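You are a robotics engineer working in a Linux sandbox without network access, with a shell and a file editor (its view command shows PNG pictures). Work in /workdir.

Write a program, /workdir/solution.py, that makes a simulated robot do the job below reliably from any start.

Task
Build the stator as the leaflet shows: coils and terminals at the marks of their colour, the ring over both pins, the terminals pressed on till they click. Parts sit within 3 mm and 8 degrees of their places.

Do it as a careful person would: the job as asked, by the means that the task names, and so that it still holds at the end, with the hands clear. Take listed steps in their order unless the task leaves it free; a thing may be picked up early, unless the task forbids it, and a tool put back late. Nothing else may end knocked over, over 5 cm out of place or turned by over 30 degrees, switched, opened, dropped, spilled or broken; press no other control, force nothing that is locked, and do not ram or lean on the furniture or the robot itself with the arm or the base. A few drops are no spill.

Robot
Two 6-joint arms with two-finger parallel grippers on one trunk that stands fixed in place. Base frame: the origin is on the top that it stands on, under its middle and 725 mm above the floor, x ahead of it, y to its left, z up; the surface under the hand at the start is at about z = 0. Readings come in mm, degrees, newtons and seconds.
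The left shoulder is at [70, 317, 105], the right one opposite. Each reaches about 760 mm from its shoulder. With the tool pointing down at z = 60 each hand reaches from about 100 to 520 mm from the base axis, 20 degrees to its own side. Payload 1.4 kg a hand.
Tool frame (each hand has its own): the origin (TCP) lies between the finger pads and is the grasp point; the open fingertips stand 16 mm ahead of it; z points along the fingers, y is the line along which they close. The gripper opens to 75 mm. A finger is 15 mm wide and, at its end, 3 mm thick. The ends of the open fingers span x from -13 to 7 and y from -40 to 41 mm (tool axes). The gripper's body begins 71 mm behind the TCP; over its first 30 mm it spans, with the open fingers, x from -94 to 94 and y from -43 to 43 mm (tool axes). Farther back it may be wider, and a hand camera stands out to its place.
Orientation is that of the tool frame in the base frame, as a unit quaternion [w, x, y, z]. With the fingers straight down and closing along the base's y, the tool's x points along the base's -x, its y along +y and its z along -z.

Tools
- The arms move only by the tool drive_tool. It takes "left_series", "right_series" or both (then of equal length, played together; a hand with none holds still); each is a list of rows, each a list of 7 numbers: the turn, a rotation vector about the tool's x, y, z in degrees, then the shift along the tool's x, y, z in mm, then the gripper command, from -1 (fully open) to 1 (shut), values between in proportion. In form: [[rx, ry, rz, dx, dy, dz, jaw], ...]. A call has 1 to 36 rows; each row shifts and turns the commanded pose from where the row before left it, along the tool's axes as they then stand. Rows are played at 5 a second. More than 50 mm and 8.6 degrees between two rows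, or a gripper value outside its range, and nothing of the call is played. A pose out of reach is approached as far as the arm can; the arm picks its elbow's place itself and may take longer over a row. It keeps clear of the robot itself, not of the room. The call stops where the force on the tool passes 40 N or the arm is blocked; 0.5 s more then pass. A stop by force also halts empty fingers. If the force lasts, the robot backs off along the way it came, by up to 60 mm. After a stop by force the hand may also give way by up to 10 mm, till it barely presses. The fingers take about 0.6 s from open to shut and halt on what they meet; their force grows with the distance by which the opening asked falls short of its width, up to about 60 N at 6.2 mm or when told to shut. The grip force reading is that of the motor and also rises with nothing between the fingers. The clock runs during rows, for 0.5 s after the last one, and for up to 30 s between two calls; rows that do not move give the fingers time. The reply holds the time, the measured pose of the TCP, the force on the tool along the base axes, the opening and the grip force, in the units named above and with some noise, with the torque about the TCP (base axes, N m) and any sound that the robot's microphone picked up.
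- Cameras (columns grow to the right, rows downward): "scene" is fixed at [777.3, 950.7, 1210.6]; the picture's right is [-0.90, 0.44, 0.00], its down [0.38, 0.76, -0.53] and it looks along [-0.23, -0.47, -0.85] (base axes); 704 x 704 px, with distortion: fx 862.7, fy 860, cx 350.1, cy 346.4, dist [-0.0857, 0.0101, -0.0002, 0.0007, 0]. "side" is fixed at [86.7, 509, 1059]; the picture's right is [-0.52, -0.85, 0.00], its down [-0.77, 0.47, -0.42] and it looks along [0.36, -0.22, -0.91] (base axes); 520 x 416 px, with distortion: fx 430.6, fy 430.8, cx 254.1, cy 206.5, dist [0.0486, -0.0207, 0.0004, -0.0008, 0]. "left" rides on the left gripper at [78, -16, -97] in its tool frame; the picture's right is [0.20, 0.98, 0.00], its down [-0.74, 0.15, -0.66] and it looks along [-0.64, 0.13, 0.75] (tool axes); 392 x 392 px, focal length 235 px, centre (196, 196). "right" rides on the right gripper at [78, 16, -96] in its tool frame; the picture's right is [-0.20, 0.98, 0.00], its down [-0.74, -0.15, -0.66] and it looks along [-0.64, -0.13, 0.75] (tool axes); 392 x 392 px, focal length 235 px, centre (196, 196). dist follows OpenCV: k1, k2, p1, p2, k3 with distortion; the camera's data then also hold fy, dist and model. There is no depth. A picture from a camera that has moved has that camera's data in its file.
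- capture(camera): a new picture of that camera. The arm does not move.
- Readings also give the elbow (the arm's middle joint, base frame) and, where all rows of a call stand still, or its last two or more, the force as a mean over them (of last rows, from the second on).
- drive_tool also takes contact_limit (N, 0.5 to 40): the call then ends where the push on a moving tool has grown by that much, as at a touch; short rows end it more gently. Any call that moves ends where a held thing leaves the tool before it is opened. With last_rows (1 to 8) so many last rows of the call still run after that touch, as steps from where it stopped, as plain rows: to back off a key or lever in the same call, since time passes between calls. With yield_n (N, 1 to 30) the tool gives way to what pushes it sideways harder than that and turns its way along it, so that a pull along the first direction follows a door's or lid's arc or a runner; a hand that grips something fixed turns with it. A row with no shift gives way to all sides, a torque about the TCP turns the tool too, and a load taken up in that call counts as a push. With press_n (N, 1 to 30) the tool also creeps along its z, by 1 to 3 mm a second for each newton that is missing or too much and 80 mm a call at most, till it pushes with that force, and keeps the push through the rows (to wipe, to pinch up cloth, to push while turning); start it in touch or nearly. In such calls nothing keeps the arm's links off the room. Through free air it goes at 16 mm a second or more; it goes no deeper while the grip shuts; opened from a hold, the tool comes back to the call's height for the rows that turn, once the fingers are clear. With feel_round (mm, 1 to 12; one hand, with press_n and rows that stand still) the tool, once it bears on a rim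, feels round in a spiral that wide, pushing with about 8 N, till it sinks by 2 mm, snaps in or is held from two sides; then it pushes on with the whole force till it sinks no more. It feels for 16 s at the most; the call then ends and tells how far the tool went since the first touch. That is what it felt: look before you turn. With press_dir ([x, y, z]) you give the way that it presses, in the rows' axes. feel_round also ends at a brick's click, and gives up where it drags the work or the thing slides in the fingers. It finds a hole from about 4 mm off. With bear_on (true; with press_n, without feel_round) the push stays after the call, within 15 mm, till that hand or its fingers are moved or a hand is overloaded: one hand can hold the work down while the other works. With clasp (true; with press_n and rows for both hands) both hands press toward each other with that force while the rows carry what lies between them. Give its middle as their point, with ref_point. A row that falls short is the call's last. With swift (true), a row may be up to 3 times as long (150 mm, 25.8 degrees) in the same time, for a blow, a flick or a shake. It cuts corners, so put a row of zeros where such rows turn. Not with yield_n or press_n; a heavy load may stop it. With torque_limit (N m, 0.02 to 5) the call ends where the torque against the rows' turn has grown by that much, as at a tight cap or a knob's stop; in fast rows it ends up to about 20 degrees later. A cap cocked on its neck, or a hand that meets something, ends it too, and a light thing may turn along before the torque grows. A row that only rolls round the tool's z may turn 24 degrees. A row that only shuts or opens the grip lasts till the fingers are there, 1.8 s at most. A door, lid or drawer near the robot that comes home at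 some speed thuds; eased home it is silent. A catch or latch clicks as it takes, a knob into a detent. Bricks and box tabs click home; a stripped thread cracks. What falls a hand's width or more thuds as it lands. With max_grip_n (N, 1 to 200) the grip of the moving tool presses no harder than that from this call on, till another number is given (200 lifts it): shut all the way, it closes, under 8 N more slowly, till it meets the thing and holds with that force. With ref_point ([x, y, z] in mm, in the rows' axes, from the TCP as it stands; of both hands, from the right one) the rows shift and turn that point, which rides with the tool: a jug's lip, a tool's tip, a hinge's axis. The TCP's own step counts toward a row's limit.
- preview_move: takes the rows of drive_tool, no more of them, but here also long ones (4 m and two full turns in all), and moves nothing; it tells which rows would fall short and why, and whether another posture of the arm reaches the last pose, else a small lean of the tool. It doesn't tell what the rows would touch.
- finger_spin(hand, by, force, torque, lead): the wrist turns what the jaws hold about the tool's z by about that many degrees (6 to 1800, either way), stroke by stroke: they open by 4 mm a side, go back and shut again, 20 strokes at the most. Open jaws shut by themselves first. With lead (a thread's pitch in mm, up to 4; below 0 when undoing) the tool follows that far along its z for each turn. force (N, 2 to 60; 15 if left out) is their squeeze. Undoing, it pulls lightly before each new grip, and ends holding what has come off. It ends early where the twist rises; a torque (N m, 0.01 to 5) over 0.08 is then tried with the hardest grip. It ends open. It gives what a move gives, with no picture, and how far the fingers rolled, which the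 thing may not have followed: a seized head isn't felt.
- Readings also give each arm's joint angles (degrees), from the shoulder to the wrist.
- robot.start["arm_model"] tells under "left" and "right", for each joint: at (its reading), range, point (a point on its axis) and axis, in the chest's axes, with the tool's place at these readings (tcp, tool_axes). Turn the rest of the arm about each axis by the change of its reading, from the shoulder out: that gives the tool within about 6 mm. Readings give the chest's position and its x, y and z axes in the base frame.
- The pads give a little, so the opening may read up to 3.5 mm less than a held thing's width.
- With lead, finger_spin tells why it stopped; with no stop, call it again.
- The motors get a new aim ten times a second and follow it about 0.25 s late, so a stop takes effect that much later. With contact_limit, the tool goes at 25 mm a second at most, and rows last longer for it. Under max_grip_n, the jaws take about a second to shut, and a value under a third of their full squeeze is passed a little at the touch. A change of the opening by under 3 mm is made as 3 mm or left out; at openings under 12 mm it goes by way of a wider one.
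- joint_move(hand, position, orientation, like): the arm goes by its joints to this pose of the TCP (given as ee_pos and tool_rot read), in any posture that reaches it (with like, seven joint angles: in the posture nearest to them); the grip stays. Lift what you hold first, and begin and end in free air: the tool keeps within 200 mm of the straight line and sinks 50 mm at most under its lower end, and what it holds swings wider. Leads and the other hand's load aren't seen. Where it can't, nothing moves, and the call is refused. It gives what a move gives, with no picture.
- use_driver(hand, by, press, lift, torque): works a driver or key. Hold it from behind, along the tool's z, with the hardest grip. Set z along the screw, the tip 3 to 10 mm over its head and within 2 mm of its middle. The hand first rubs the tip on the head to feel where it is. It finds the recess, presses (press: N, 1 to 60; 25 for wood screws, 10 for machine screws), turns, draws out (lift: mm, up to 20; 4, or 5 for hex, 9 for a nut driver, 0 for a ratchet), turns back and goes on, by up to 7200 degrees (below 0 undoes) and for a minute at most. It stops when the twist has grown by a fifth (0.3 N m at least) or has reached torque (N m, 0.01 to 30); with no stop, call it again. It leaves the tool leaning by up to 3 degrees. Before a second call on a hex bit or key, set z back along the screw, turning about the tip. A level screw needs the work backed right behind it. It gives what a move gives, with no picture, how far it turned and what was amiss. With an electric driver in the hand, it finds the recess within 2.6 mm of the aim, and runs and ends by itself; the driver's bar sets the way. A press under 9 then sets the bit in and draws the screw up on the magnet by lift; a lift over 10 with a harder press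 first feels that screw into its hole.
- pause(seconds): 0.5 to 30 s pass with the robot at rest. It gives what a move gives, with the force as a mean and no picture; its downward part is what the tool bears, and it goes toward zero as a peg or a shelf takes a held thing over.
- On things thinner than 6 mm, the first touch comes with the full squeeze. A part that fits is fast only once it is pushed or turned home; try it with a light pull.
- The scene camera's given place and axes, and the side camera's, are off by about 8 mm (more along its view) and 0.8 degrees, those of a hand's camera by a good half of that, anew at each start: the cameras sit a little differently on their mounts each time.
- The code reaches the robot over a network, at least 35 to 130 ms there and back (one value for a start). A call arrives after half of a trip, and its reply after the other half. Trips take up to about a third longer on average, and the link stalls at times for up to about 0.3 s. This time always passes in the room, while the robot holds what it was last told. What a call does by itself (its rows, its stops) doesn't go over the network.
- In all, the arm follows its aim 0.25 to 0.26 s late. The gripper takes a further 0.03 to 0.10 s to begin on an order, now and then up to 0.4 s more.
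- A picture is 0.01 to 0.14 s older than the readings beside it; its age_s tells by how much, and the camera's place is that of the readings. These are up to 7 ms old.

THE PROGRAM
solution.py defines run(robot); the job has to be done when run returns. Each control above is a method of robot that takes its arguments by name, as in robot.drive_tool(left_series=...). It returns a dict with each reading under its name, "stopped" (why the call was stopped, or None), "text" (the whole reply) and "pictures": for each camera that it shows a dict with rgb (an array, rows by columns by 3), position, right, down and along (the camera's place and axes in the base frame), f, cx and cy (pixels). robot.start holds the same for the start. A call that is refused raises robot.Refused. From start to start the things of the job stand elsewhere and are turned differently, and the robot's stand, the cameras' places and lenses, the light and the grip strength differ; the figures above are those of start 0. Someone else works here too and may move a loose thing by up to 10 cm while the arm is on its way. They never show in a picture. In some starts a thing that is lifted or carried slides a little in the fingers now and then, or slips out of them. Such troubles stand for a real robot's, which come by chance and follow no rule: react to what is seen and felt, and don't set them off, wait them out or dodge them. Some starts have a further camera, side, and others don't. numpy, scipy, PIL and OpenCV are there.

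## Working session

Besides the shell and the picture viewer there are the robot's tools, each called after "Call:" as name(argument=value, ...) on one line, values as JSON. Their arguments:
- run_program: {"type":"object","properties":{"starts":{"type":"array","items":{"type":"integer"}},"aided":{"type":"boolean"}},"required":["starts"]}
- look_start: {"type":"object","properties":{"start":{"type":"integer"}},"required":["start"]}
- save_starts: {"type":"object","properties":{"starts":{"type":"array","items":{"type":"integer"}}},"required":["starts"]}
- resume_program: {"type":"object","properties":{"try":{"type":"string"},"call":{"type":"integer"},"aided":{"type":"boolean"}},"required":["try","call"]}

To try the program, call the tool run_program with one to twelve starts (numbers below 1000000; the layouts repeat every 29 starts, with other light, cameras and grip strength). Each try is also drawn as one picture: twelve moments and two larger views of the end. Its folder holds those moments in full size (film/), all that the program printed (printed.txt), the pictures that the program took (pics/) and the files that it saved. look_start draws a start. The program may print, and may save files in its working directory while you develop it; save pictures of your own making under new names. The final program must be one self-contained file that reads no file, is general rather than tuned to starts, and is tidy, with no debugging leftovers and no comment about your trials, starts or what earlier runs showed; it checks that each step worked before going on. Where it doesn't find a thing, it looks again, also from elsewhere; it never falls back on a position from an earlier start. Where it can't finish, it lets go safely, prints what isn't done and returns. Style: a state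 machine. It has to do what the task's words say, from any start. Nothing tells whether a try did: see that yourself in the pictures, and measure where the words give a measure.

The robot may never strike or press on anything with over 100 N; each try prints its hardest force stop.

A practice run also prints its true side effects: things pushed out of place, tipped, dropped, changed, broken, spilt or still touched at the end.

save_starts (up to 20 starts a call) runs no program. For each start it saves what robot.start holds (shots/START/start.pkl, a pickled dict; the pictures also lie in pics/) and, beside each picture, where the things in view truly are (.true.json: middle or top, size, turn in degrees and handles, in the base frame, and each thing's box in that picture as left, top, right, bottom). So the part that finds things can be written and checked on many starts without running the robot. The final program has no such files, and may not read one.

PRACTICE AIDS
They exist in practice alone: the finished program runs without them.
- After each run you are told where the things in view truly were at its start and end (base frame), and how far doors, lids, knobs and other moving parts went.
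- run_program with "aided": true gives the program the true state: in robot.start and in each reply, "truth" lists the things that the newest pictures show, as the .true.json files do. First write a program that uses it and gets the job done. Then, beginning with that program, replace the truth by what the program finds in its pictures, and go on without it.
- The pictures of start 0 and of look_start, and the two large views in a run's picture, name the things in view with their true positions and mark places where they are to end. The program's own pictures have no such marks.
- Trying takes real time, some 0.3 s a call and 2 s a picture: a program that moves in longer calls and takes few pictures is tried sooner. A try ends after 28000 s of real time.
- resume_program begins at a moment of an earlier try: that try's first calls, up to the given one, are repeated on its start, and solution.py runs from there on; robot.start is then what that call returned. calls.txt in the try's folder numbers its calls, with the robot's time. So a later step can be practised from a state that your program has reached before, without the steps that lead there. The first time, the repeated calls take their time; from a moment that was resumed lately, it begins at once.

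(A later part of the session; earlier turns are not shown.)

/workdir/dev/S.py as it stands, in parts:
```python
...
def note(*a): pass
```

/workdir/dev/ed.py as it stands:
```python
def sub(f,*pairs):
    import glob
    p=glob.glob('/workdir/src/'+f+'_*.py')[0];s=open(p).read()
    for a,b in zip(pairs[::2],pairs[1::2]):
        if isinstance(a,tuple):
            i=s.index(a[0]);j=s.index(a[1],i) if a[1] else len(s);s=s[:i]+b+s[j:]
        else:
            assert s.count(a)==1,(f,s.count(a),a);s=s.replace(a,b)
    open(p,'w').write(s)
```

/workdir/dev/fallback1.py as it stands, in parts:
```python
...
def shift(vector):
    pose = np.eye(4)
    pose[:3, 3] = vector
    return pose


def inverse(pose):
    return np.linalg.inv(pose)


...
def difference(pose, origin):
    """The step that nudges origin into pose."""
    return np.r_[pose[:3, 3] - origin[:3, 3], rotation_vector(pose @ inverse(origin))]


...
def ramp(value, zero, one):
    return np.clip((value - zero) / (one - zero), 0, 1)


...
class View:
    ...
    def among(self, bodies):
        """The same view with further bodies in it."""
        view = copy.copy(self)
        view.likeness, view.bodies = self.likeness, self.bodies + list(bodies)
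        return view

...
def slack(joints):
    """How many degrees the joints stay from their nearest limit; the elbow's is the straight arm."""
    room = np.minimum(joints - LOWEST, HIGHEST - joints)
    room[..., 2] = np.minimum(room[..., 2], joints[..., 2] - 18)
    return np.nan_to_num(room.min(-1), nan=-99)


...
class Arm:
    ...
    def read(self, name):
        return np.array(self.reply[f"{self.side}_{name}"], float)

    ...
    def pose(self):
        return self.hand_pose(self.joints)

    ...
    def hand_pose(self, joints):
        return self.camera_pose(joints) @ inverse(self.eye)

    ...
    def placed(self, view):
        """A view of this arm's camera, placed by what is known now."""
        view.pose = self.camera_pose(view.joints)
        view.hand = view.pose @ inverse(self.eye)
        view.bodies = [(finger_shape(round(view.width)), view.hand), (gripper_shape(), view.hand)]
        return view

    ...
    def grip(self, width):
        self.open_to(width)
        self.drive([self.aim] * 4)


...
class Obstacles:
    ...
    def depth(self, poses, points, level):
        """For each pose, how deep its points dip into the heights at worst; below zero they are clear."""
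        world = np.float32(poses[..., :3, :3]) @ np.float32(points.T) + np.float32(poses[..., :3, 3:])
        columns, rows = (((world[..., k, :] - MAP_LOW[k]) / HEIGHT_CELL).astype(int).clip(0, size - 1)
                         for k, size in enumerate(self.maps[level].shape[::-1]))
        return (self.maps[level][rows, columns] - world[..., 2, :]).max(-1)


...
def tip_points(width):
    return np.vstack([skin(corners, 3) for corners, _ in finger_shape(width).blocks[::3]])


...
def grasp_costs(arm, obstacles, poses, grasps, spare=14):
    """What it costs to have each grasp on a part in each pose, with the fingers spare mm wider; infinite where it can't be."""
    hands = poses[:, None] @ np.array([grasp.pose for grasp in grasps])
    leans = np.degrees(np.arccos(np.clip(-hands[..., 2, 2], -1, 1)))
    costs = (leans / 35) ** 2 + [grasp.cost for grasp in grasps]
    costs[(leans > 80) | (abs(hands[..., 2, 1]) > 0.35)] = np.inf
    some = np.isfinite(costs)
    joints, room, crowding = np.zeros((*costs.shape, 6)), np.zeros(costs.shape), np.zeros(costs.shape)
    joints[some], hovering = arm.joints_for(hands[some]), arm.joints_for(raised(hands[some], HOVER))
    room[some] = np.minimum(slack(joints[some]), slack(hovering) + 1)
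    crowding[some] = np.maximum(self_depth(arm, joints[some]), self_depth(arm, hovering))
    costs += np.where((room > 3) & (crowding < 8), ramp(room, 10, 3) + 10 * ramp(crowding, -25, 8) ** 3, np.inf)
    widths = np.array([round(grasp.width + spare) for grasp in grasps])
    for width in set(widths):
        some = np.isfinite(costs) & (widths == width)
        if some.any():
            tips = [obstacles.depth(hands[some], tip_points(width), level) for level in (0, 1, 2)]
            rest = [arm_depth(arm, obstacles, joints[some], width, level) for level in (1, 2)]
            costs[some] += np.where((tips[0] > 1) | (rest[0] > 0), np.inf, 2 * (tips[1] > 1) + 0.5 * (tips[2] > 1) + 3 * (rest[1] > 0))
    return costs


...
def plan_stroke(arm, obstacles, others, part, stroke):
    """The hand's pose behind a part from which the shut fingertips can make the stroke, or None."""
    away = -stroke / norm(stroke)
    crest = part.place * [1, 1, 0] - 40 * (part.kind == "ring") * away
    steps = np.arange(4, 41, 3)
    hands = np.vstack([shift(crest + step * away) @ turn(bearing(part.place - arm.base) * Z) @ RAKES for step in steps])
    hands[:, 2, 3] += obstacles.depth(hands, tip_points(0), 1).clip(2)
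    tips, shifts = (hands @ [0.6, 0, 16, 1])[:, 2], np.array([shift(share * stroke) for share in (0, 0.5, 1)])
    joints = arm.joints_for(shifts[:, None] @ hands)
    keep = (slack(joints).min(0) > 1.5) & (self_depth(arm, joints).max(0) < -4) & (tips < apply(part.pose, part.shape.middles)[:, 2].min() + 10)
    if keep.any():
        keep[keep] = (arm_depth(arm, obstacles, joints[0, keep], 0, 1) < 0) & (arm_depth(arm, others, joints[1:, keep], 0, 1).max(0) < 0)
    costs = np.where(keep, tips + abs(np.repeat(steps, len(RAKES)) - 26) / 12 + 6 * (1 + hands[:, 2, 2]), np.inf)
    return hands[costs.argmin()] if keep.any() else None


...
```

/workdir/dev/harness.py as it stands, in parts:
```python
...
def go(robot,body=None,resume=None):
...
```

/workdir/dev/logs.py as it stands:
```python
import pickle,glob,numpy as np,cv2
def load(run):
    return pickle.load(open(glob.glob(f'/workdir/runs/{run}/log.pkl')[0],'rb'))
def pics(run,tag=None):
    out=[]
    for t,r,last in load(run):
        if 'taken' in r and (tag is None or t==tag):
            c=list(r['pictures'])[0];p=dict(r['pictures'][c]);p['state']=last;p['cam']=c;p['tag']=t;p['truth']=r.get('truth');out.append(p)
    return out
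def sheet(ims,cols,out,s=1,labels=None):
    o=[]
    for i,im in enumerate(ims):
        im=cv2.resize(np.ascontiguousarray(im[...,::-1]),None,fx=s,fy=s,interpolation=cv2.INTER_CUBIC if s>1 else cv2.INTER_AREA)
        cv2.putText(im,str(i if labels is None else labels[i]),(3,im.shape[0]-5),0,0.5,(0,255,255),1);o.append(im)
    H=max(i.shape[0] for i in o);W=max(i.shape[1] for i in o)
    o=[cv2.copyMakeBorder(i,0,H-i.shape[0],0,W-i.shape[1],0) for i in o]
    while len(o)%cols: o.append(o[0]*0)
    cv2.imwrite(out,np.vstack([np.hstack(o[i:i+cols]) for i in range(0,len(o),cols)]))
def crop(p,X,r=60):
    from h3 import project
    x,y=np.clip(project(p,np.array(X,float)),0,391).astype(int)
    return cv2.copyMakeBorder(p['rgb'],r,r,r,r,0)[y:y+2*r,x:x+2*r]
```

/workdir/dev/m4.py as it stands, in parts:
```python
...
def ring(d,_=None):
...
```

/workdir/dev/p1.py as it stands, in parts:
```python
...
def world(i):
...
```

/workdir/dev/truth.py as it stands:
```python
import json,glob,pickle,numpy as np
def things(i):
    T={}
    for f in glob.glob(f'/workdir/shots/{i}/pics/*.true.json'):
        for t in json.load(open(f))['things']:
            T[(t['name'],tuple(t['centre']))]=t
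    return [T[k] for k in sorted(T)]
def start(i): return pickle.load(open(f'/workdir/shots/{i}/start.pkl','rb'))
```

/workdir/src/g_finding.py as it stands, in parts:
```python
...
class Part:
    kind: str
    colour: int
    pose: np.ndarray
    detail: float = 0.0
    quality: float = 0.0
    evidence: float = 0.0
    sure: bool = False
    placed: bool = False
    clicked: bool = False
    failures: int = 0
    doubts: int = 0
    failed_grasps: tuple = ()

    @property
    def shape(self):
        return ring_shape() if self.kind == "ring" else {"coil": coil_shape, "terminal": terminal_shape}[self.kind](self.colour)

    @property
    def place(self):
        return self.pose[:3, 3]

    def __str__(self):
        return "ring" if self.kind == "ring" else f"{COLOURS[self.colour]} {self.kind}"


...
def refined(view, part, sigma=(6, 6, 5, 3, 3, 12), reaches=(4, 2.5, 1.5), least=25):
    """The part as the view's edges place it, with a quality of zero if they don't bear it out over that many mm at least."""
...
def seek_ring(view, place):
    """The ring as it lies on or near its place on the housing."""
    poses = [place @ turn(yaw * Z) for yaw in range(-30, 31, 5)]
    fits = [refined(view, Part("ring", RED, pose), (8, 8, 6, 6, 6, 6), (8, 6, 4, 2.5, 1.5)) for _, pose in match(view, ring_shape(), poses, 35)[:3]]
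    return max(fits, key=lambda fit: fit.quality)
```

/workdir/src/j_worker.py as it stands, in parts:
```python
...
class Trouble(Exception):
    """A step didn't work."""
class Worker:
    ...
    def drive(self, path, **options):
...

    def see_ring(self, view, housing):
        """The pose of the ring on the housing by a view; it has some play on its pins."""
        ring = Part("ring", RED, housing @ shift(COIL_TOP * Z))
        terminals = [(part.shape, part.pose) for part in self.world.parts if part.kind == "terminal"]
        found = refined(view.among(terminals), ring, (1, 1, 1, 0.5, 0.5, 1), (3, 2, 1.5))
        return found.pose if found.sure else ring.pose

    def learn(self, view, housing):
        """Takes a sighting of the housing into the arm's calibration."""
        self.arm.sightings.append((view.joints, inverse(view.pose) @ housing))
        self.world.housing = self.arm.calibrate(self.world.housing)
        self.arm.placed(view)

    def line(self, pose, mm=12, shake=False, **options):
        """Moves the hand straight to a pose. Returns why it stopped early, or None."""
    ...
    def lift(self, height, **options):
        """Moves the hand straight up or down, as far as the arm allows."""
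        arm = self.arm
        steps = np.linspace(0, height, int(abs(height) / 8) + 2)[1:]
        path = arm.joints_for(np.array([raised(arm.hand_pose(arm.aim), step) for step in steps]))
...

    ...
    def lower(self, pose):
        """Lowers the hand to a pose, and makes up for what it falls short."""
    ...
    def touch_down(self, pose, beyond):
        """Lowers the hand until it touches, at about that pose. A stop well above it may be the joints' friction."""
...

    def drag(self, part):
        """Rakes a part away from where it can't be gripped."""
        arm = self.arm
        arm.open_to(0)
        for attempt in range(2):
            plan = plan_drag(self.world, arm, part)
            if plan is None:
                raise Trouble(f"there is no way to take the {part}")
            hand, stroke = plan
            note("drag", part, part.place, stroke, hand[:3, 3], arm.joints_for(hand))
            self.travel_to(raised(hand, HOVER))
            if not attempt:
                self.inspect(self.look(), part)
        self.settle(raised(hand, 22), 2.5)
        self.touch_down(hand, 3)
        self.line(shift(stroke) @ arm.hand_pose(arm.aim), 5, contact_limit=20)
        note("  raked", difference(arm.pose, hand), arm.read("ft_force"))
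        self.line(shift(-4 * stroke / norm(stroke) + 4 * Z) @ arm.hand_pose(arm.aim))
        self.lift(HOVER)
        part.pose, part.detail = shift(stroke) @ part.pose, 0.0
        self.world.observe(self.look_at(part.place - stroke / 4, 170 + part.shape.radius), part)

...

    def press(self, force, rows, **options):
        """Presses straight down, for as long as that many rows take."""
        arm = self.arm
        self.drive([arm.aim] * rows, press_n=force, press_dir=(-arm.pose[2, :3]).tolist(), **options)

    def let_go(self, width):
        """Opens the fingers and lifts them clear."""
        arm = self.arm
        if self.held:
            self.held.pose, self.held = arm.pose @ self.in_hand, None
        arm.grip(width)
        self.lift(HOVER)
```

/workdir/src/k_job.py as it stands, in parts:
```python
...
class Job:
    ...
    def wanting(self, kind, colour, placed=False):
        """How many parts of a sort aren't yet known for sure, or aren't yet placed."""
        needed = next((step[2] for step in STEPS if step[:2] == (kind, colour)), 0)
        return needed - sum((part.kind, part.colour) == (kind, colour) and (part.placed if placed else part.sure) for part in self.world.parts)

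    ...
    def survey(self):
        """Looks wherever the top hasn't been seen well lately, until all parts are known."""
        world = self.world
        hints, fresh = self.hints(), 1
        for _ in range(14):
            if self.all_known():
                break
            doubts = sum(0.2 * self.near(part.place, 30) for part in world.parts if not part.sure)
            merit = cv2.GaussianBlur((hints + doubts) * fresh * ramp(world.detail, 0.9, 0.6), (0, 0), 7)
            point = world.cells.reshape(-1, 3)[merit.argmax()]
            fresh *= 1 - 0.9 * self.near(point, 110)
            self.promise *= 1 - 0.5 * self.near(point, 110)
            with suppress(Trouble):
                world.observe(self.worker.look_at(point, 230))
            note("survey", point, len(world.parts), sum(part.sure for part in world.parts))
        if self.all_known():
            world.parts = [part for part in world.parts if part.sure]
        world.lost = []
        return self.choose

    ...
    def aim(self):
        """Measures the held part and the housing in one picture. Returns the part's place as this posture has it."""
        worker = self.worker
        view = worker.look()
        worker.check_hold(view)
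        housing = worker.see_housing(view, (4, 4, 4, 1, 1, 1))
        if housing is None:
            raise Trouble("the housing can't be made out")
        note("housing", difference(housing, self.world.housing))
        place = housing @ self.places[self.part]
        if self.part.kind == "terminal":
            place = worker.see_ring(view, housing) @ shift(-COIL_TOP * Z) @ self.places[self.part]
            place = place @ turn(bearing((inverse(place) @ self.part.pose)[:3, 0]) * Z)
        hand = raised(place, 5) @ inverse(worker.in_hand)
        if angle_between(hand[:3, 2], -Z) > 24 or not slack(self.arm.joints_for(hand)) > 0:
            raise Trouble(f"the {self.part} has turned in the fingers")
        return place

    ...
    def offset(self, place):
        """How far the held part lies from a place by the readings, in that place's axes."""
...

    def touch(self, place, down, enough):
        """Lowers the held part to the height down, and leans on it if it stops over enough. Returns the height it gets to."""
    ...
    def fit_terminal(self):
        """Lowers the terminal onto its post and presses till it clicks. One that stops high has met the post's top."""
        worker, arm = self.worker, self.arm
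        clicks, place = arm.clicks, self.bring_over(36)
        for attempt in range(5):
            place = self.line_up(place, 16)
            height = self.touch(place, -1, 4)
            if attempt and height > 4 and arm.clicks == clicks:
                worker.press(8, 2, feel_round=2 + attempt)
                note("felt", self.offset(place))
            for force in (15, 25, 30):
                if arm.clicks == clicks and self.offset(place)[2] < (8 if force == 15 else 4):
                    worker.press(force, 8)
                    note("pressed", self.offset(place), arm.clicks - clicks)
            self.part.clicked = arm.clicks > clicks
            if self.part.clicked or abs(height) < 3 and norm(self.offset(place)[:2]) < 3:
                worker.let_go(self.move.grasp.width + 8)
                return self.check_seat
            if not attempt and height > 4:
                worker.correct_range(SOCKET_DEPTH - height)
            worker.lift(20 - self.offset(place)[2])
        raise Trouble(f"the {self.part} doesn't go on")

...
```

```bash
cd /workdir/dev; cat > x.py <<'E'
from ed import sub
sub('e',"the elbow's is the straight arm.","the elbow's lies short of the straight arm, where it is unsteady.",'joints[..., 2] - 18','joints[..., 2] - 29')
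sub('i',
'''    costs = (leans / 35) ** 2 + [grasp.cost for grasp in grasps]
    costs[(leans > 80) | (abs(hands[..., 2, 1]) > 0.35)] = np.inf''',
'''    costs = (leans / 35) ** 2 + 20 * ramp(abs(hands[..., 2, 1]), 0.3, 0.7) + [grasp.cost for grasp in grasps]
    costs[(leans > 80) | (abs(hands[..., 2, 1]) > 0.7)] = np.inf''',
'hands[:, 2, 3] += obstacles.depth(hands, tip_points(0), 1).clip(2)','hands[:, 2, 3] += obstacles.depth(hands, tip_points(0), 1).clip(0) + 3.5',
'part.shape.middles)[:, 2].min() + 10)','part.shape.middles)[:, 2].min() + 11)')
sub('j',
('    def see_ring','    def learn'),
'''    def see_ring(self, view, ring, housing):
        """The pose of the ring on the housing by a view; it has some play on its pins."""
        view = view.among([(part.shape, part.pose) for part in self.world.parts if part.kind == "terminal"])
        place = housing @ shift(COIL_TOP * Z)
        found = refined(view, replace(ring, pose=place), (1, 1, 1, 0.5, 0.5, 1), (3, 2, 1.5))
        other = seek_ring(view, place)
        note("ring", found.quality, other.quality, difference(other.pose, place))
        if other.sure and other.quality > 1.3 * found.quality and norm(other.place[:2] - place[:2, 3]) > 2.5:
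            ring.pose, ring.placed, ring.detail = self.world.housing @ inverse(housing) @ other.pose, False, 0.0
            raise Trouble("the ring has left its place")
        return found.pose if found.sure else place

''',
('        self.touch_down(hand, 3)','        self.line(shift(-4 * stroke'),
'''        self.lower(hand)
        count = int(norm(stroke) / 30) + 1
        for _ in range(count):
            if self.line(shift(stroke / count + (hand - arm.pose)[2, 3] * Z) @ arm.hand_pose(arm.aim), 5, contact_limit=20):
                break
            note("  raked", difference(arm.pose, hand), arm.read("ft_force"))
''',
('    def press','    def let_go'),
'''    def press(self, force, rows, **options):
        """Presses straight down for as long as that many rows take, and eases off. Returns why it stopped early, or None."""
        arm = self.arm
        down = (-arm.pose[2, :3]).tolist()
        stopped = self.drive([arm.aim] * rows, press_n=force, press_dir=down, **options)
        note("  bearing", arm.pose[2, 3], arm.read("ft_force"))
        if force > 5:
            self.drive([arm.aim] * 10, press_n=1, press_dir=down)
            note("  eased", arm.pose[2, 3], arm.read("ft_force"))
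        return stopped

''',
'''        arm.grip(width)
        self.lift(HOVER)''','''        arm.grip(width)
        note("  opened", arm.pose[2, 3], arm.read("ft_force"))
        self.lift(HOVER)
        note("  lifted", arm.pose[2, 3])''')
sub('k',
'''            place = worker.see_ring(view, housing) @ shift(-COIL_TOP * Z) @ self.places[self.part]''',
'''            ring = next(part for part in self.world.parts if part.kind == "ring")
            place = worker.see_ring(view, ring, housing) @ shift(-COIL_TOP * Z) @ self.places[self.part]''',
'''            height = self.touch(place, -1, 4)
''','''            height, stopped = self.touch(place, -1, 4), None
''',
'''                    worker.press(force, 8)
''','''                    stopped = worker.press(force, 8)
''',
'if self.part.clicked or abs(height) < 3 and norm(self.offset(place)[:2]) < 3:','if self.part.clicked or stopped and abs(height) < 2 and norm(self.offset(place)[:2]) < 3:',
'''"""How many parts of a sort aren't yet known for sure, or aren't yet placed."""''','''"""How many parts of a sort aren't yet known, or aren't yet placed."""''',
'(part.placed if placed else part.sure)','(part.placed if placed else part.known)',
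'for part in world.parts if not part.sure)','for part in world.parts if not part.known)',
'''            world.parts = [part for part in world.parts if part.sure]''','''            world.parts = [part for part in world.parts if part.known]''')
sub('g','''    def __str__(self):''','''    @property
    def known(self):
        """Whether it is made out for sure, or has at least held up in a near view."""
        return self.sure or self.detail > 0.75 and self.failures < 2

    def __str__(self):''')
E
python3 x.py; python3 p1.py 1 2 5 8 14 16 21 23 28; cat > ../solution.py <<'E'
import sys;sys.path.insert(0,'/workdir/dev')
from harness import *
def body(job,pr):
    job.fit_terminal()()
def run(robot): go(robot,body,resume=('027_start1',722,'fit_terminal'))
E
```

```text
1 0 0 3 s11 3 0 0 s16 s10 1 s10 1 1 1 s6 1 s6 1 | d120,l37,z5 s5 0 | s11 s7 1 | s12 s7 1 | s11 s7 1 6s
2 0 3 s6 0 s7 3 0 1 s9 1 s9 1 1 1 1 1 | d119,l29,z4 2 | s7 1 | s12 s7 1 | s10 1 3s
5 0 0 2 s7 3 0 0 1 1 1 1 s5 1 s7 1 | 2 | s14 s7 1 | d70,l65,z17 d70,l45,z6 s17 s7 1 | s7 1 4s
8 0 0 3 3 0 0 1 s7 1 1 1 1 s5 1 | d119,l34,z5 s7 0 | s11 s7 1 | s11 s7 1 | s11 1 4s
14 0 0 3 s7 3 0 0 1 s7 1 1 1 1 s5 1 | d120,l45,z5 s7 0 | 1 | s7 1 | s11 s7 1 4s
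16 0 0 2 3 0 1 1 s5 1 1 1 1 s7 1 | 0 | s7 1 | d70,l29,z4 s12 s7 1 | s12 s7 1 3s
21 0 0 3 3 0 0 s11 1 s6 1 1 1 1 s5 1 | d120,l34,z5 1 | s11 s7 1 | s7 1 | 1 3s
23 0 0 s5 1 s7 3 0 0 1 s5 1 1 1 1 s5 1 | 2 | s12 s7 1 | d70,l42,z5 s7 1 | s7 1 3s
28 0 0 s8 1 s8 3 0 0 1 s10 1 1 1 s5 1 s9 1 | 3 | s11 s7 1 | d70,l42,z5 s14 s7 1 | s12 s7 1 4s
```

Call:
resume_program(try="027_start1", call=722)

```text
start 1: the program ran to its end; ended at 913 s after 18 calls; force stops 0; side effects: none; picture: runs/028_start1/film.png
truly, at the start (base frame, mm): red coil middle [606.0, 327.0, 31.0], turned -143.0 degrees; red coil middle [326.0, 46.0, 26.0], turned 81.0 degrees; yellow coil middle [425.0, 374.0, 18.0], turned -101.0 degrees; yellow coil middle [162.0, 134.0, 31.0], turned -137.0 degrees; blue coil middle [576.0, 366.0, 31.0], turned -143.0 degrees; blue coil middle [305.0, -61.0, 26.0], turned 76.0 degrees; red coil middle [111.0, 86.0, 31.0], turned -137.0 degrees; red coil middle [280.0, 380.0, 26.0], turned -35.0 degrees; yellow coil middle [146.0, 50.0, 31.0], turned -137.0 degrees; yellow coil middle [636.0, 287.0, 31.0], turned -143.0 degrees; blue coil middle [197.0, 98.0, 31.0], turned -137.0 degrees; blue coil middle [581.0, 244.0, 31.0], turned -143.0 degrees; connection ring middle [725.0, 479.0, 13.0], turned 76.0 degrees; red terminal middle [27.0, 127.0, 8.0], turned 119.0 degrees; yellow terminal middle [147.0, -48.0, 8.0], turned 169.0 degrees; blue terminal middle [283.0, -161.0, 8.0], turned 118.0 degrees
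truly, at the end (base frame, mm): red coil middle [405.0, 236.0, 46.0], turned 45.0 degrees; red coil middle [381.0, 249.0, 46.0], turned 74.0 degrees; yellow coil middle [381.0, 147.0, 46.0], turned -74.0 degrees; yellow coil middle [405.0, 161.0, 46.0], turned -45.0 degrees; blue coil middle [419.0, 212.0, 46.0], turned 16.0 degrees; blue coil middle [419.0, 184.0, 46.0], turned -14.0 degrees; red coil middle [353.0, 147.0, 46.0], turned -104.0 degrees; red coil middle [330.0, 161.0, 46.0], turned -134.0 degrees; yellow coil middle [330.0, 235.0, 46.0], turned 135.0 degrees; yellow coil middle [354.0, 249.0, 46.0], turned 104.0 degrees; blue coil middle [317.0, 212.0, 46.0], turned 167.0 degrees; blue coil middle [317.0, 184.0, 46.0], turned -166.0 degrees; connection ring middle [373.0, 203.0, 84.0], turned -135.0 degrees; red terminal middle [27.0, 127.0, 8.0], turned 119.0 degrees; yellow terminal middle [332.0, 234.0, 99.0], turned -170.0 degrees; blue terminal middle [283.0, -161.0, 8.0], turned 118.0 degrees
```

```bash
cd /workdir; ls runs | tail -2; cat runs/028*/log.txt | cut -c1-150
```

```text
027_start7
028_start1
[726 891s p1] hold 47.43 [ 0.1  0.   0.1  0.1  0.3 -0. ] 13.80
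[726 891s p1] housing [-1.3 -0.9 -0.8 -0.3  0.4  0.1]
[726 891s p1] ring 414.49 414.93 [-0.1 -0.1  0.3  0.3  0.1 -0.2]
[728 895s p1]   settle [-0.7  0.2 -0.9  0.1  0.2  0.1]
[729 895s p2] hold 25.43 [-0.  -0.   0.1  0.1  0.  -0. ] 13.80
[729 895s p2] housing [-0.7 -0.1 -0.8 -0.2  0.4  0.2]
[729 895s p2] ring 340.47 342.99 [-0.1 -0.   0.3  0.2  0.1 -0.2]
[730 898s p2]   settle [ 0.1  0.2  0.1 -0.1  0.1 -0.1]
[730 898s p2] lined up [ 0.1  0.1 16.1 -0.   0.1 -0.1]
[732 900s p2] in [ 0.1  0.1  0.8 -0.2  0.1  0.1]
[733 902s p2]   bearing 109.65 [ 1.7  1.2 13.3]
[734 905s p2]   eased 110.52 [-1.8  2.1  3.4]
[734 905s p2] pressed [-0.7 -0.6 -0.1 -1.2 -0.3 -0. ] 0
[735 907s p2]   bearing 107.81 [ 0.1  2.3 22.2]
[736 910s p2]   eased 109.19 [-1.1  0.3  4.3]
[736 910s p2] pressed [-0.5 -0.3 -1.4 -1.5 -0.3 -0. ] 1
[737 911s p2]   opened 104.81 [0.3 0.1 0.8]
[739 913s p2]   lifted 131.04
[740 913s p3] MEASURE yellow terminal [-0.1 -0.1 -0.   0.3 -0.6 -0. ] [22, 16, 0, 0]
[740 913s p3] end real 30 cpu 4
```

```bash
cd /workdir && ls && wc -l src/*.py && ls dev && cat dev/wrap.py && cat dev/build.py && ls -d */ | head -50
```

```text
dev
pics
runs
shots
solution.py
src
start0
v
    91 src/a_geometry.py
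    82 src/b_shape.py
   101 src/c_models.py
   241 src/d_view.py
    67 src/e_kinematics.py
   165 src/f_arm.py
   243 src/g_finding.py
   148 src/h_world.py
   308 src/i_planning.py
   312 src/j_worker.py
   464 src/k_job.py
  2222 total
H.pkl
S.py
W.pkl
__pycache__
b1.py
b2.pkl
b2.py
b3.pkl
b3.py
build.py
c1.py
cal1.pkl
cal1.py
cal2.py
cam.py
crop.py
e1.py
ed.py
ends.pkl
ends2.pkl
explib.py
f1.pkl
f1.py
fallback1.py
h1.pkl
h1.py
h2.py
h3.py
harness.py
j1.py
kin0.py
lg
logs.py
m1.pkl
m1.py
m2.pkl
m2.py
m3.py
m4.pkl
m4.py
m5.py
m6.pkl
m6.py
mont.py
mp.py
p1.py
p2.py
pv.py
rec.py
rp.py
sl.py
st.py
t.py
t1.py
t2.py
t3.py
t4.py
t5.py
truth.py
tsh.pkl
viz.py
why.py
wrap.py
x.out
x.py
x_oom.py
import sys;sys.path.insert(0,'/workdir/dev')
from harness import *
def run(robot): go(robot)
import glob,sys,re
def text(): return '\n\n'.join(open(f).read().rstrip()+'\n' for f in sorted(glob.glob('/workdir/src/*.py')))
def final():
    t=''.join(l for l in text().splitlines(True) if not l.lstrip().startswith('note('))
    return t
if __name__=='__main__': open('/workdir/solution.py','w').write(final())
dev/
pics/
runs/
shots/
src/
start0/
v/
```

```bash
cd /workdir && cat src/k_job.py
```

```text
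# ---------------------------------------------------------------------------------------------- the job

STEPS = [("coil", colour, 4) for colour in COLOURS] + [("ring", RED, 1)] + [("terminal", colour, 1) for colour in (YELLOW, RED, BLUE)]
PATIENCE = 30


class Job:
    """The state machine. Each state is a method that returns the next one, and a Trouble in any leads to recover."""

    def __init__(self, robot):
        self.robot = robot
        self.world = World()
        self.arms = [Arm(robot, side) for side in ("left", "right")]
        self.arm = self.worker = None
        self.cameras, self.views = {}, []
        self.places = {}
        self.part = self.move = None
        self.promise = np.ones(self.world.cells.shape[:2])
        self.most_placed = self.effort = self.pushes = 0
        self.coils_checked = False

    def run(self, state=None):
        """The effort counts the steps since the job last got on; where it passes the patience, the job is given up."""
        state = state or self.fold_arms
        while state:
            note("STATE", state.__name__)
            try:
                state = state()
            except (Trouble, self.robot.Refused) as trouble:
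                print(f"Trouble: {trouble}.")
                state = self.recover if self.world.leaflet is not None else self.fold_arms
                self.effort += 1 if self.world.leaflet is not None else 12
                if self.effort > PATIENCE + 4:
                    state = self.give_up

    # ------------------------------------------------------------------ getting to know the bench

    def fold_arms(self):
        for arm in self.arms:
            arm.drive([np.array([arm.aim[0], *FOLDS[0], 0, arm.aim[5]])])
        return self.find_bench

    def fixed_view(self, name, pose=None, bodies=()):
        return View(self.robot.capture(camera=name)["pictures"][name], pose, bodies)

    def find_bench(self):
        """Finds the housing roughly, gives the work to the nearer arm and swings the other away."""
        world = self.world
        views = {name: self.fixed_view(name) for name in ("scene", "side") if name in self.robot.start["pictures"]}
        found = {name: find_housing(view) for name, view in views.items()}
        score, world.housing = max(found.values(), key=lambda item: item[0])
        for swing, arm in itertools.product((0, -40, 40, -80), self.arms):
            if score < 4:
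                arm.drive([np.array([swing * np.sign(arm.base[1]), *FOLDS[0], 0, 0])] * 2)
                score, world.housing = max((score, world.housing), find_housing(arm.look()), key=lambda item: item[0])
        note("housing", score, [item[0] for item in found.values()], world.housing[:3, 3])
        self.cameras = {name: (views[name], pose if norm(pose[:3, 3] - world.housing[:3, 3]) < 60 else None) for name, (_, pose) in found.items()}
        self.arm, idle = sorted(self.arms, key=lambda arm: norm(arm.base - world.housing[:3, 3]))
        idle.drive([np.array([50 * np.sign(idle.base[1]), *FOLDS[0], 0, 0])])
        world.stand, world.idle_arm = self.arm.base, idle_blocks(idle)
        self.worker = Worker(self.arm, world)
        return self.overview

    def overview(self):
        """Looks at the housing from high up, and finds the leaflet beyond it."""
        world, worker, arm = self.world, self.worker, self.arm
        middle, outward = world.housing[:3, 3], bearing(world.housing[:3, 3] - arm.base)
        for point, distance in ((middle, 320), *((middle + polar(150, outward + side, 60), 420) for side in (40, -40))):
            with suppress(Trouble):
                self.views.append(worker.look_at(point, distance))
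                housing = worker.see_housing(self.views[-1])
                if housing is not None:
                    worker.learn(self.views[-1], housing)
        if not arm.sightings:
            raise Trouble("the housing isn't found")
        for view, housing in self.cameras.values():
            if housing is not None:
                view.pose = shift(world.housing[:3, 3] - housing[:3, 3]) @ view.pose
        fixed = [view for view, housing in self.cameras.values() if housing is not None]
        score, leaflet = find_leaflet([arm.placed(view) for view in self.views] + fixed, world.housing)
        note("leaflet", score, leaflet[:3, 3], bearing(leaflet[:3, 0]))
        world.leaflet = leaflet
        return self.calibrate

    def calibrate(self):
        """Looks at the housing in many postures, to learn where the readings lead, where the fingers are and where the pins are."""
        world, worker, arm = self.world, self.worker, self.arm
        views, pins = [], np.zeros(2)
        for distance, width in zip((240, 240, 200, 200, 170, 170, 170, 200, 170), itertools.cycle((20, 55, 32, 10, 70))):
            arm.open_to(width)
            joints, sides = worker.viewpoints(apply(world.housing, RIM * Z), distance)
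            joints = joints[sides[:, 2] > 0.6]
            if not len(joints):
                continue
            known = np.array([sighting[0] for sighting in arm.sightings] + [arm.aim])
            novelty = norm((joints[:, None] - known) * [1, 1, 1, 1, 1.5, 0.7], axis=-1).min(1)
            with suppress(Trouble):
                worker.travel(joints[(novelty - norm(joints - arm.aim, axis=1) / 8).argmax()])
            views.append(worker.look())
            housing = worker.see_housing(views[-1])
            if housing is not None:
                shots = [(views[-1].among([(housing_shape(), housing)]), pins_shape())]
                pins += [fit_pose(shots, housing @ turn(yaw * Z), [0.3] * 6, (2,))[1] for yaw in (0, 180)]
                worker.learn(views[-1], housing)
        if pins[1] > pins[0]:
            world.housing = world.housing @ turn(180 * Z)
            arm.sightings = [(joints, seen @ turn(180 * Z)) for joints, seen in arm.sightings]
        share = arm.calibrate_fingers(views)
        note("calibrated", len(arm.sightings), pins, share, arm.errors, difference(arm.eye, arm.mount), world.housing[:3, 3])
        for view in self.views + views:
            world.observe(arm.placed(view))
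        self.views = []
        return self.survey

    def wanting(self, kind, colour, placed=False):
        """How many parts of a sort aren't yet known, or aren't yet placed."""
        needed = next((step[2] for step in STEPS if step[:2] == (kind, colour)), 0)
        return needed - sum((part.kind, part.colour) == (kind, colour) and (part.placed if placed else part.known) for part in self.world.parts)

    def all_known(self):
        return all(self.wanting(kind, colour) <= 0 for kind, colour, _ in STEPS)

    def near(self, place, radius):
        return np.exp(-(norm(self.world.cells[..., :2] - place[:2], axis=-1) / radius) ** 2)

    def hints(self):
        """For each cell of the bench, how likely a missing part is there: near where one was lost, or at a speck of colour."""
        world = self.world
        hints = 0.02 * self.near(world.housing[:3, 3], 500)
        for name, (first, _) in self.cameras.items():
            view = self.fixed_view(name, first.pose, world.bodies() + [(labels_shape(), world.housing)])
            tints = view.likeness[..., :3].sum(-1) * view.uncovered()
            specks = tints * (cv2.dilate(cv2.blur(tints, (41, 41)), np.ones((41, 41))) < 0.4)
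            specks, green = (sample(image, view.project(world.cells + 15 * Z)) for image in
                             (cv2.GaussianBlur(specks, (0, 0), 3), cv2.blur(view.likeness[..., TABLE], (5, 5))))
            hints += specks * cv2.erode(cv2.dilate(np.uint8(green > 0.6), np.ones((25, 25))), np.ones((27, 27)))
        hints = hints * self.promise + sum(0.1 * self.near(place, 110) for place in world.lost)
        return hints * ramp(norm(world.cells - self.arm.base, axis=-1), 950, 600) * ramp(norm(world.cells - world.housing[:3, 3], axis=-1), 800, 500)

    def survey(self):
        """Looks wherever the top hasn't been seen well lately, until all parts are known."""
        world = self.world
        hints, fresh = self.hints(), 1
        for _ in range(14):
            if self.all_known():
                break
            doubts = sum(0.2 * self.near(part.place, 30) for part in world.parts if not part.known)
            merit = cv2.GaussianBlur((hints + doubts) * fresh * ramp(world.detail, 0.9, 0.6), (0, 0), 7)
            point = world.cells.reshape(-1, 3)[merit.argmax()]
            fresh *= 1 - 0.9 * self.near(point, 110)
            self.promise *= 1 - 0.5 * self.near(point, 110)
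            with suppress(Trouble):
                world.observe(self.worker.look_at(point, 230))
            note("survey", point, len(world.parts), sum(part.sure for part in world.parts))
        if self.all_known():
            world.parts = [part for part in world.parts if part.known]
        world.lost = []
        return self.choose

    def search(self):
        """Starts the survey anew, because a part isn't where it was."""
        self.world.detail[:] = 0
        self.effort += 4
        return self.survey

    # ------------------------------------------------------------------ fetching

    def free_places(self, kind, colour):
        """Where a part of this sort may go, as poses in the housing's frame."""
        if kind == "coil":
            taken = [self.slot_of(place) for part, place in self.places.items() if part.placed and part.kind == "coil"]
            return np.array([slot_pose(slot) for slot in range(12) if slot_colour(slot) == colour and slot not in taken])
        ring = shift(COIL_TOP * Z)
        return ring[None] if kind == "ring" else ring @ post_pose(colour) @ spin(2, np.arange(0, 360, 15.0))

    @staticmethod
    def slot_of(place):
        return round(bearing(place[:3, 3]) / 30) % 12

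    def release_poses(self, part):
        """A coil is let go a little above its place, since the fingers have no room lower down."""
        return raised(self.world.housing, 4 * (part.kind == "coil")) @ self.free_places(part.kind, part.colour)

    def choose(self):
        """Picks the next part in the leaflet's order, the handiest of its sort."""
        world = self.world
        placed = sum(part.placed for part in world.parts)
        if placed > self.most_placed:
            self.most_placed, self.effort = placed, 0
        if self.effort > PATIENCE:
            return self.give_up
        if self.all_known():
            world.lost = []
        for kind, colour, _ in STEPS:
            if kind != "coil" and not self.coils_checked:
                return self.check_coils
            if self.wanting(kind, colour, placed=True) > 0:
                parts = [part for part in world.loose(kind, colour) if part.sure or part.failures < 2]
                if not parts or world.lost:
                    return self.search
                moves = [plan_move(world, self.arm, part, self.release_poses(part), False) for part in parts]
                costs = [(move.cost if move else 20) + 10 * part.failures + 50 * (not part.sure) for move, part in zip(moves, parts)]
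                self.part = parts[np.argmin(costs)]
                return self.fetch
        return self.check_all

    def fetch(self):
        worker, part = self.worker, self.part
        self.move, self.effort = None, self.effort + 1
        if part.detail < 1 or not part.sure:
            sort = str(part)
            worker.look_closely(part)
            if str(part) != sort:
                return self.choose
        for place in self.free_places(part.kind, part.colour):
            if part not in self.places and self.is_over(part, self.world.housing @ place):
                self.places[part], self.pushes = place, 0
                return self.check_seat
        self.move = worker.hover(part, self.release_poses(part))
        if self.move is None:
            worker.drag(part)
            return self.choose
        worker.take(part, self.move)
        if self.move.goal is None:
            return self.set_down
        self.places[part] = self.free_places(part.kind, part.colour)[self.move.goal]
        self.pushes = 0
        return {"coil": self.insert_coil, "ring": self.lay_ring, "terminal": self.fit_terminal}[part.kind]

    def set_down(self):
        """Sets the held part down on the bench, to take it again with a better grasp."""
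        worker, arm, part, move = self.worker, self.arm, self.part, self.move
        worker.travel_to(raised(move.pose, HOVER) @ inverse(worker.in_hand))
        worker.check_hold(worker.look())
        worker.carry(raised(move.pose, 9), contact_limit=12)
        worker.touch_down(move.pose @ inverse(worker.in_hand), 5)
        worker.let_go(move.grasp.opening)
        arm.grip(move.grasp.opening + 16)
        worker.inspect(worker.look(), part)
        return self.choose

    # ------------------------------------------------------------------ fitting

    def aim(self):
        """Measures the held part and the housing in one picture. Returns the part's place as this posture has it."""
        worker = self.worker
        view = worker.look()
        worker.check_hold(view)
        housing = worker.see_housing(view, (4, 4, 4, 1, 1, 1))
        if housing is None:
            raise Trouble("the housing can't be made out")
        note("housing", difference(housing, self.world.housing))
        place = housing @ self.places[self.part]
        if self.part.kind == "terminal":
            ring = next(part for part in self.world.parts if part.kind == "ring")
            place = worker.see_ring(view, ring, housing) @ shift(-COIL_TOP * Z) @ self.places[self.part]
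            place = place @ turn(bearing((inverse(place) @ self.part.pose)[:3, 0]) * Z)
        hand = raised(place, 5) @ inverse(worker.in_hand)
        if angle_between(hand[:3, 2], -Z) > 24 or not slack(self.arm.joints_for(hand)) > 0:
            raise Trouble(f"the {self.part} has turned in the fingers")
        return place

    def bring_over(self, height):
        """Carries the held part to that height over its place. Returns the place."""
        worker = self.worker
        worker.travel_to(raised(self.world.housing @ self.places[self.part], height) @ inverse(worker.in_hand))
        return self.aim()

    def line_up(self, place, height):
        """Holds the part just over its place, as exactly as picture and joints allow. Returns the place."""
        self.worker.settle(raised(place, height + 1) @ inverse(self.worker.in_hand), 2)
        place = self.aim()
        if norm(self.offset(place)[:2]) > 0.9 or norm(self.offset(place)[3:]) * self.part.shape.radius > 50:
            self.worker.settle(raised(place, height) @ inverse(self.worker.in_hand))
        note("lined up", self.offset(place))
        return place

    def offset(self, place):
        """How far the held part lies from a place by the readings, in that place's axes."""
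        return difference(inverse(place) @ self.arm.pose @ self.worker.in_hand, np.eye(4))

    def touch(self, place, down, enough):
        """Lowers the held part to the height down, and leans on it if it stops over enough. Returns the height it gets to."""
        self.worker.carry(raised(place, down), mm=4, contact_limit=8)
        note("in", self.offset(place))
        if self.offset(place)[2] > enough:
            self.worker.press(5, 6)
            note("leant", self.offset(place))
        return self.offset(place)[2]

    def slide_in(self, place, clear, down, enough):
        """Lowers the held part from the height clear to the height down; where it stops over enough, it feels for the way in."""
        for attempt in range(4):
            place = self.line_up(place, clear)
            if self.touch(place, down, enough) > enough:
                self.worker.press(8, 2, feel_round=3 + attempt)
                note("felt", self.offset(place))
            if self.offset(place)[2] < enough:
                return
            self.worker.lift(clear + 4 - self.offset(place)[2])
        raise Trouble(f"the {self.part} doesn't go in")

    def insert_coil(self):
        """Lowers the coil between its neighbours a little farther out, where the gap is wider, and then into its slot."""
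        worker, slot = self.worker, self.slot_of(self.places[self.part])
        place = self.bring_over(72)
        if any(part.placed and abs(wrap(30 * (self.slot_of(other) - slot))) == 30 for part, other in self.places.items()):
            worker.settle(place @ shift([4, 0, 56]) @ inverse(worker.in_hand), 1.3)
            if worker.carry(place @ shift([4, 0, 42]), mm=4, contact_limit=10) and self.offset(place)[2] > 47:
                raise Trouble(f"the {self.part} meets its neighbour")
        self.slide_in(place, 34, 4, 16)
        worker.let_go(self.move.grasp.width + 5)
        return self.check_seat

    def lay_ring(self):
        self.slide_in(self.bring_over(34), 18, -3, 6)
        self.worker.let_go(self.move.grasp.width + 8)
        return self.check_seat

    def fit_terminal(self):
        """Lowers the terminal onto its post and presses till it clicks. One that stops high has met the post's top."""
        worker, arm = self.worker, self.arm
        clicks, place = arm.clicks, self.bring_over(36)
        for attempt in range(5):
            place = self.line_up(place, 16)
            height, stopped = self.touch(place, -1, 4), None
            if attempt and height > 4 and arm.clicks == clicks:
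                worker.press(8, 2, feel_round=2 + attempt)
                note("felt", self.offset(place))
            for force in (15, 25, 30):
                if arm.clicks == clicks and self.offset(place)[2] < (8 if force == 15 else 4):
                    stopped = worker.press(force, 8)
                    note("pressed", self.offset(place), arm.clicks - clicks)
            self.part.clicked = arm.clicks > clicks
            if self.part.clicked or stopped and abs(height) < 2 and norm(self.offset(place)[:2]) < 3:
                worker.let_go(self.move.grasp.width + 8)
                return self.check_seat
            if not attempt and height > 4:
                worker.correct_range(SOCKET_DEPTH - height)
            worker.lift(20 - self.offset(place)[2])
        raise Trouble(f"the {self.part} doesn't go on")

    # ------------------------------------------------------------------ checking

    def measure(self, views, part):
        """The part as views of the housing show it at or over its place, or None. Only views from two sides tell its height well."""
        place, views = self.world.housing @ self.places[part], [view.among(self.world.bodies(part)) for view in views]
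        sigma = (2, 2, 5, 2, 2, 2) if part.kind == "ring" else (0.5, 0.5, 5, 2, 2, 2)
        lifts = (0, 4, 9, 16, 24, 30) if part.kind == "coil" else (0, 4, 9, 14)
        fits = [refined(view, replace(part, pose=raised(place, lift)), sigma, (3, 2, 1.5), 15) for view in views for lift in lifts]
        fits += [seek_ring(view, place) for view in views if part.kind == "ring"]
        best = max(fits, key=lambda fit: fit.quality, default=None)
        if best and len(views) > 1:
            best.pose = fit_pose([(view, part.shape) for view in views], best.pose, (2, 2, 8, 2, 2, 2), (4, 3, 2, 1.5))[0]
        note("MEASURE", part, best and difference(inverse(place) @ best.pose, np.eye(4)), [round(fit.quality) for fit in fits])
        return best if best and best.quality else None

    def housing_views(self, *views):
        """The views that show the housing, placed by it."""
        found = [(view, self.worker.see_housing(view, (4, 4, 4, 1, 1, 1))) for view in views]
        return [view.moved(self.world.housing @ inverse(housing)) for view, housing in found if housing is not None]

    def side_views(self):
        """Two views of the housing, from its left and from its right."""
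        middle = apply(self.world.housing, COIL_TOP * Z)
        sides = [polar(0.57, bearing(middle - self.arm.base) + angle, 0.82) for angle in (-90, 90)]
        return self.housing_views(*(self.worker.look_at(middle, 180, side) for side in sides))

    @staticmethod
    def is_over(part, place, height=None):
        """Whether a part stands in line with a place, and not higher than that; or else so low that a push would seat it."""
        offset = difference(inverse(place) @ part.pose, np.eye(4))
        upright = angle_between(part.pose[:3, 2], place[:3, 2]) < 7 and (part.kind == "terminal" or abs(offset[5]) < 6)
        return upright and norm(offset[:2]) < 2.5 and offset[2] < (height or (26 if part.kind == "coil" else 10))

    def check_seat(self):
        """Looks whether the part that was let go sits in its place, from two sides if it doesn't seem so."""
        part = self.part
        place = self.world.housing @ self.places[part]
        part.pose, part.placed, part.detail = place, False, 0.0
        found = self.measure(self.housing_views(self.worker.look()), part)
        if not (part.clicked or found and self.is_over(found, place, 3)):
            found = self.measure(self.side_views(), part)
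        if part.clicked or found and self.is_over(found, place, 3 + self.pushes) and (part.kind != "terminal" or self.pushes > 1):
            part.placed = part.sure = True
            return self.choose
        if found is None:
            self.world.lose(part)
            return self.search
        part.pose = found.pose
        if self.is_over(part, place) and self.pushes < 3:
            return self.push_home
        part.failures += 1
        return self.choose

    def push_home(self):
        worker, part = self.worker, self.part
        self.pushes += 1
        clicks = self.arm.clicks
        points = {"coil": [[1, 0, 25.5]], "terminal": [[0, 0, 14]], "ring": [polar(54, -75, RING_TOP - COIL_TOP)]}[part.kind]
        worker.push_down(apply(part.pose, points[0]), 30 if part.kind == "terminal" else 12)
        part.clicked = part.clicked or self.arm.clicks > clicks
        return self.check_seat

    def check_parts(self, parts):
        """Measures placed parts once more. Returns the next state if one of them isn't home; no part is doubted thrice."""
        views = self.side_views()
        for part in parts:
            found = self.measure(views, part)
            if part.doubts < 2 and not (found and self.is_over(found, part.pose, 3)):
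                self.part, self.pushes, part.doubts, part.clicked = part, 0, part.doubts + 1, False
                return self.check_seat
        return None

    def check_coils(self):
        state = self.check_parts([part for part in self.world.parts if part.placed])
        self.coils_checked = state is None
        return state or self.choose

    def check_all(self):
        return self.check_parts([part for part in self.world.parts if part.placed and part.kind != "coil"]) or self.finish

    # ------------------------------------------------------------------ trouble and the end

    def recover(self):
        """Lifts the hand clear, and sets aside what it holds."""
        worker, arm, part = self.worker, self.arm, self.part
        if part and not part.placed:
            part.detail, part.failures = 0.0, part.failures + 1
            part.failed_grasps += (self.move.grasp,) if self.move else ()
        if arm.pose[2, 3] < 150:
            worker.lift(45)
        if part in self.places and part not in self.world.parts and norm(apply(inverse(self.world.housing), part.place)[:2]) < 80:
            self.world.parts.append(part)
            return self.check_seat
        if not worker.held:
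            return self.choose
        worker.check_hold(worker.look())
        self.move = plan_rest(self.world, arm, part, replace(self.move.grasp, pose=inverse(worker.in_hand)))
        return self.set_down if self.move else self.give_up

    def give_up(self):
        """Sets down what the hand still holds, and says what isn't done."""
        worker = self.worker
        with suppress(Trouble, self.robot.Refused):
            if worker and worker.held:
                worker.lift(-3 - flying_height(self.arm, self.arm.aim, self.arm.span, worker.load), contact_limit=5)
                worker.let_go(self.arm.width + 10)
        for kind, colour, _ in STEPS:
            if self.wanting(kind, colour, placed=True) > 0:
                print(f"Not done: {self.wanting(kind, colour, placed=True)} x {Part(kind, colour, None)} not in place.")
        if not any(self.wanting(kind, colour, placed=True) for kind, colour, _ in STEPS):
            print("Not done: the last look doesn't show all parts to be home.")
        return self.finish

    def finish(self):
        with suppress(Trouble, self.robot.Refused):
            if self.worker:
                self.worker.travel(np.array([self.arm.aim[0], *FOLDS[0], 0, 0]))
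        return None


def run(robot):
    Job(robot).run()
```

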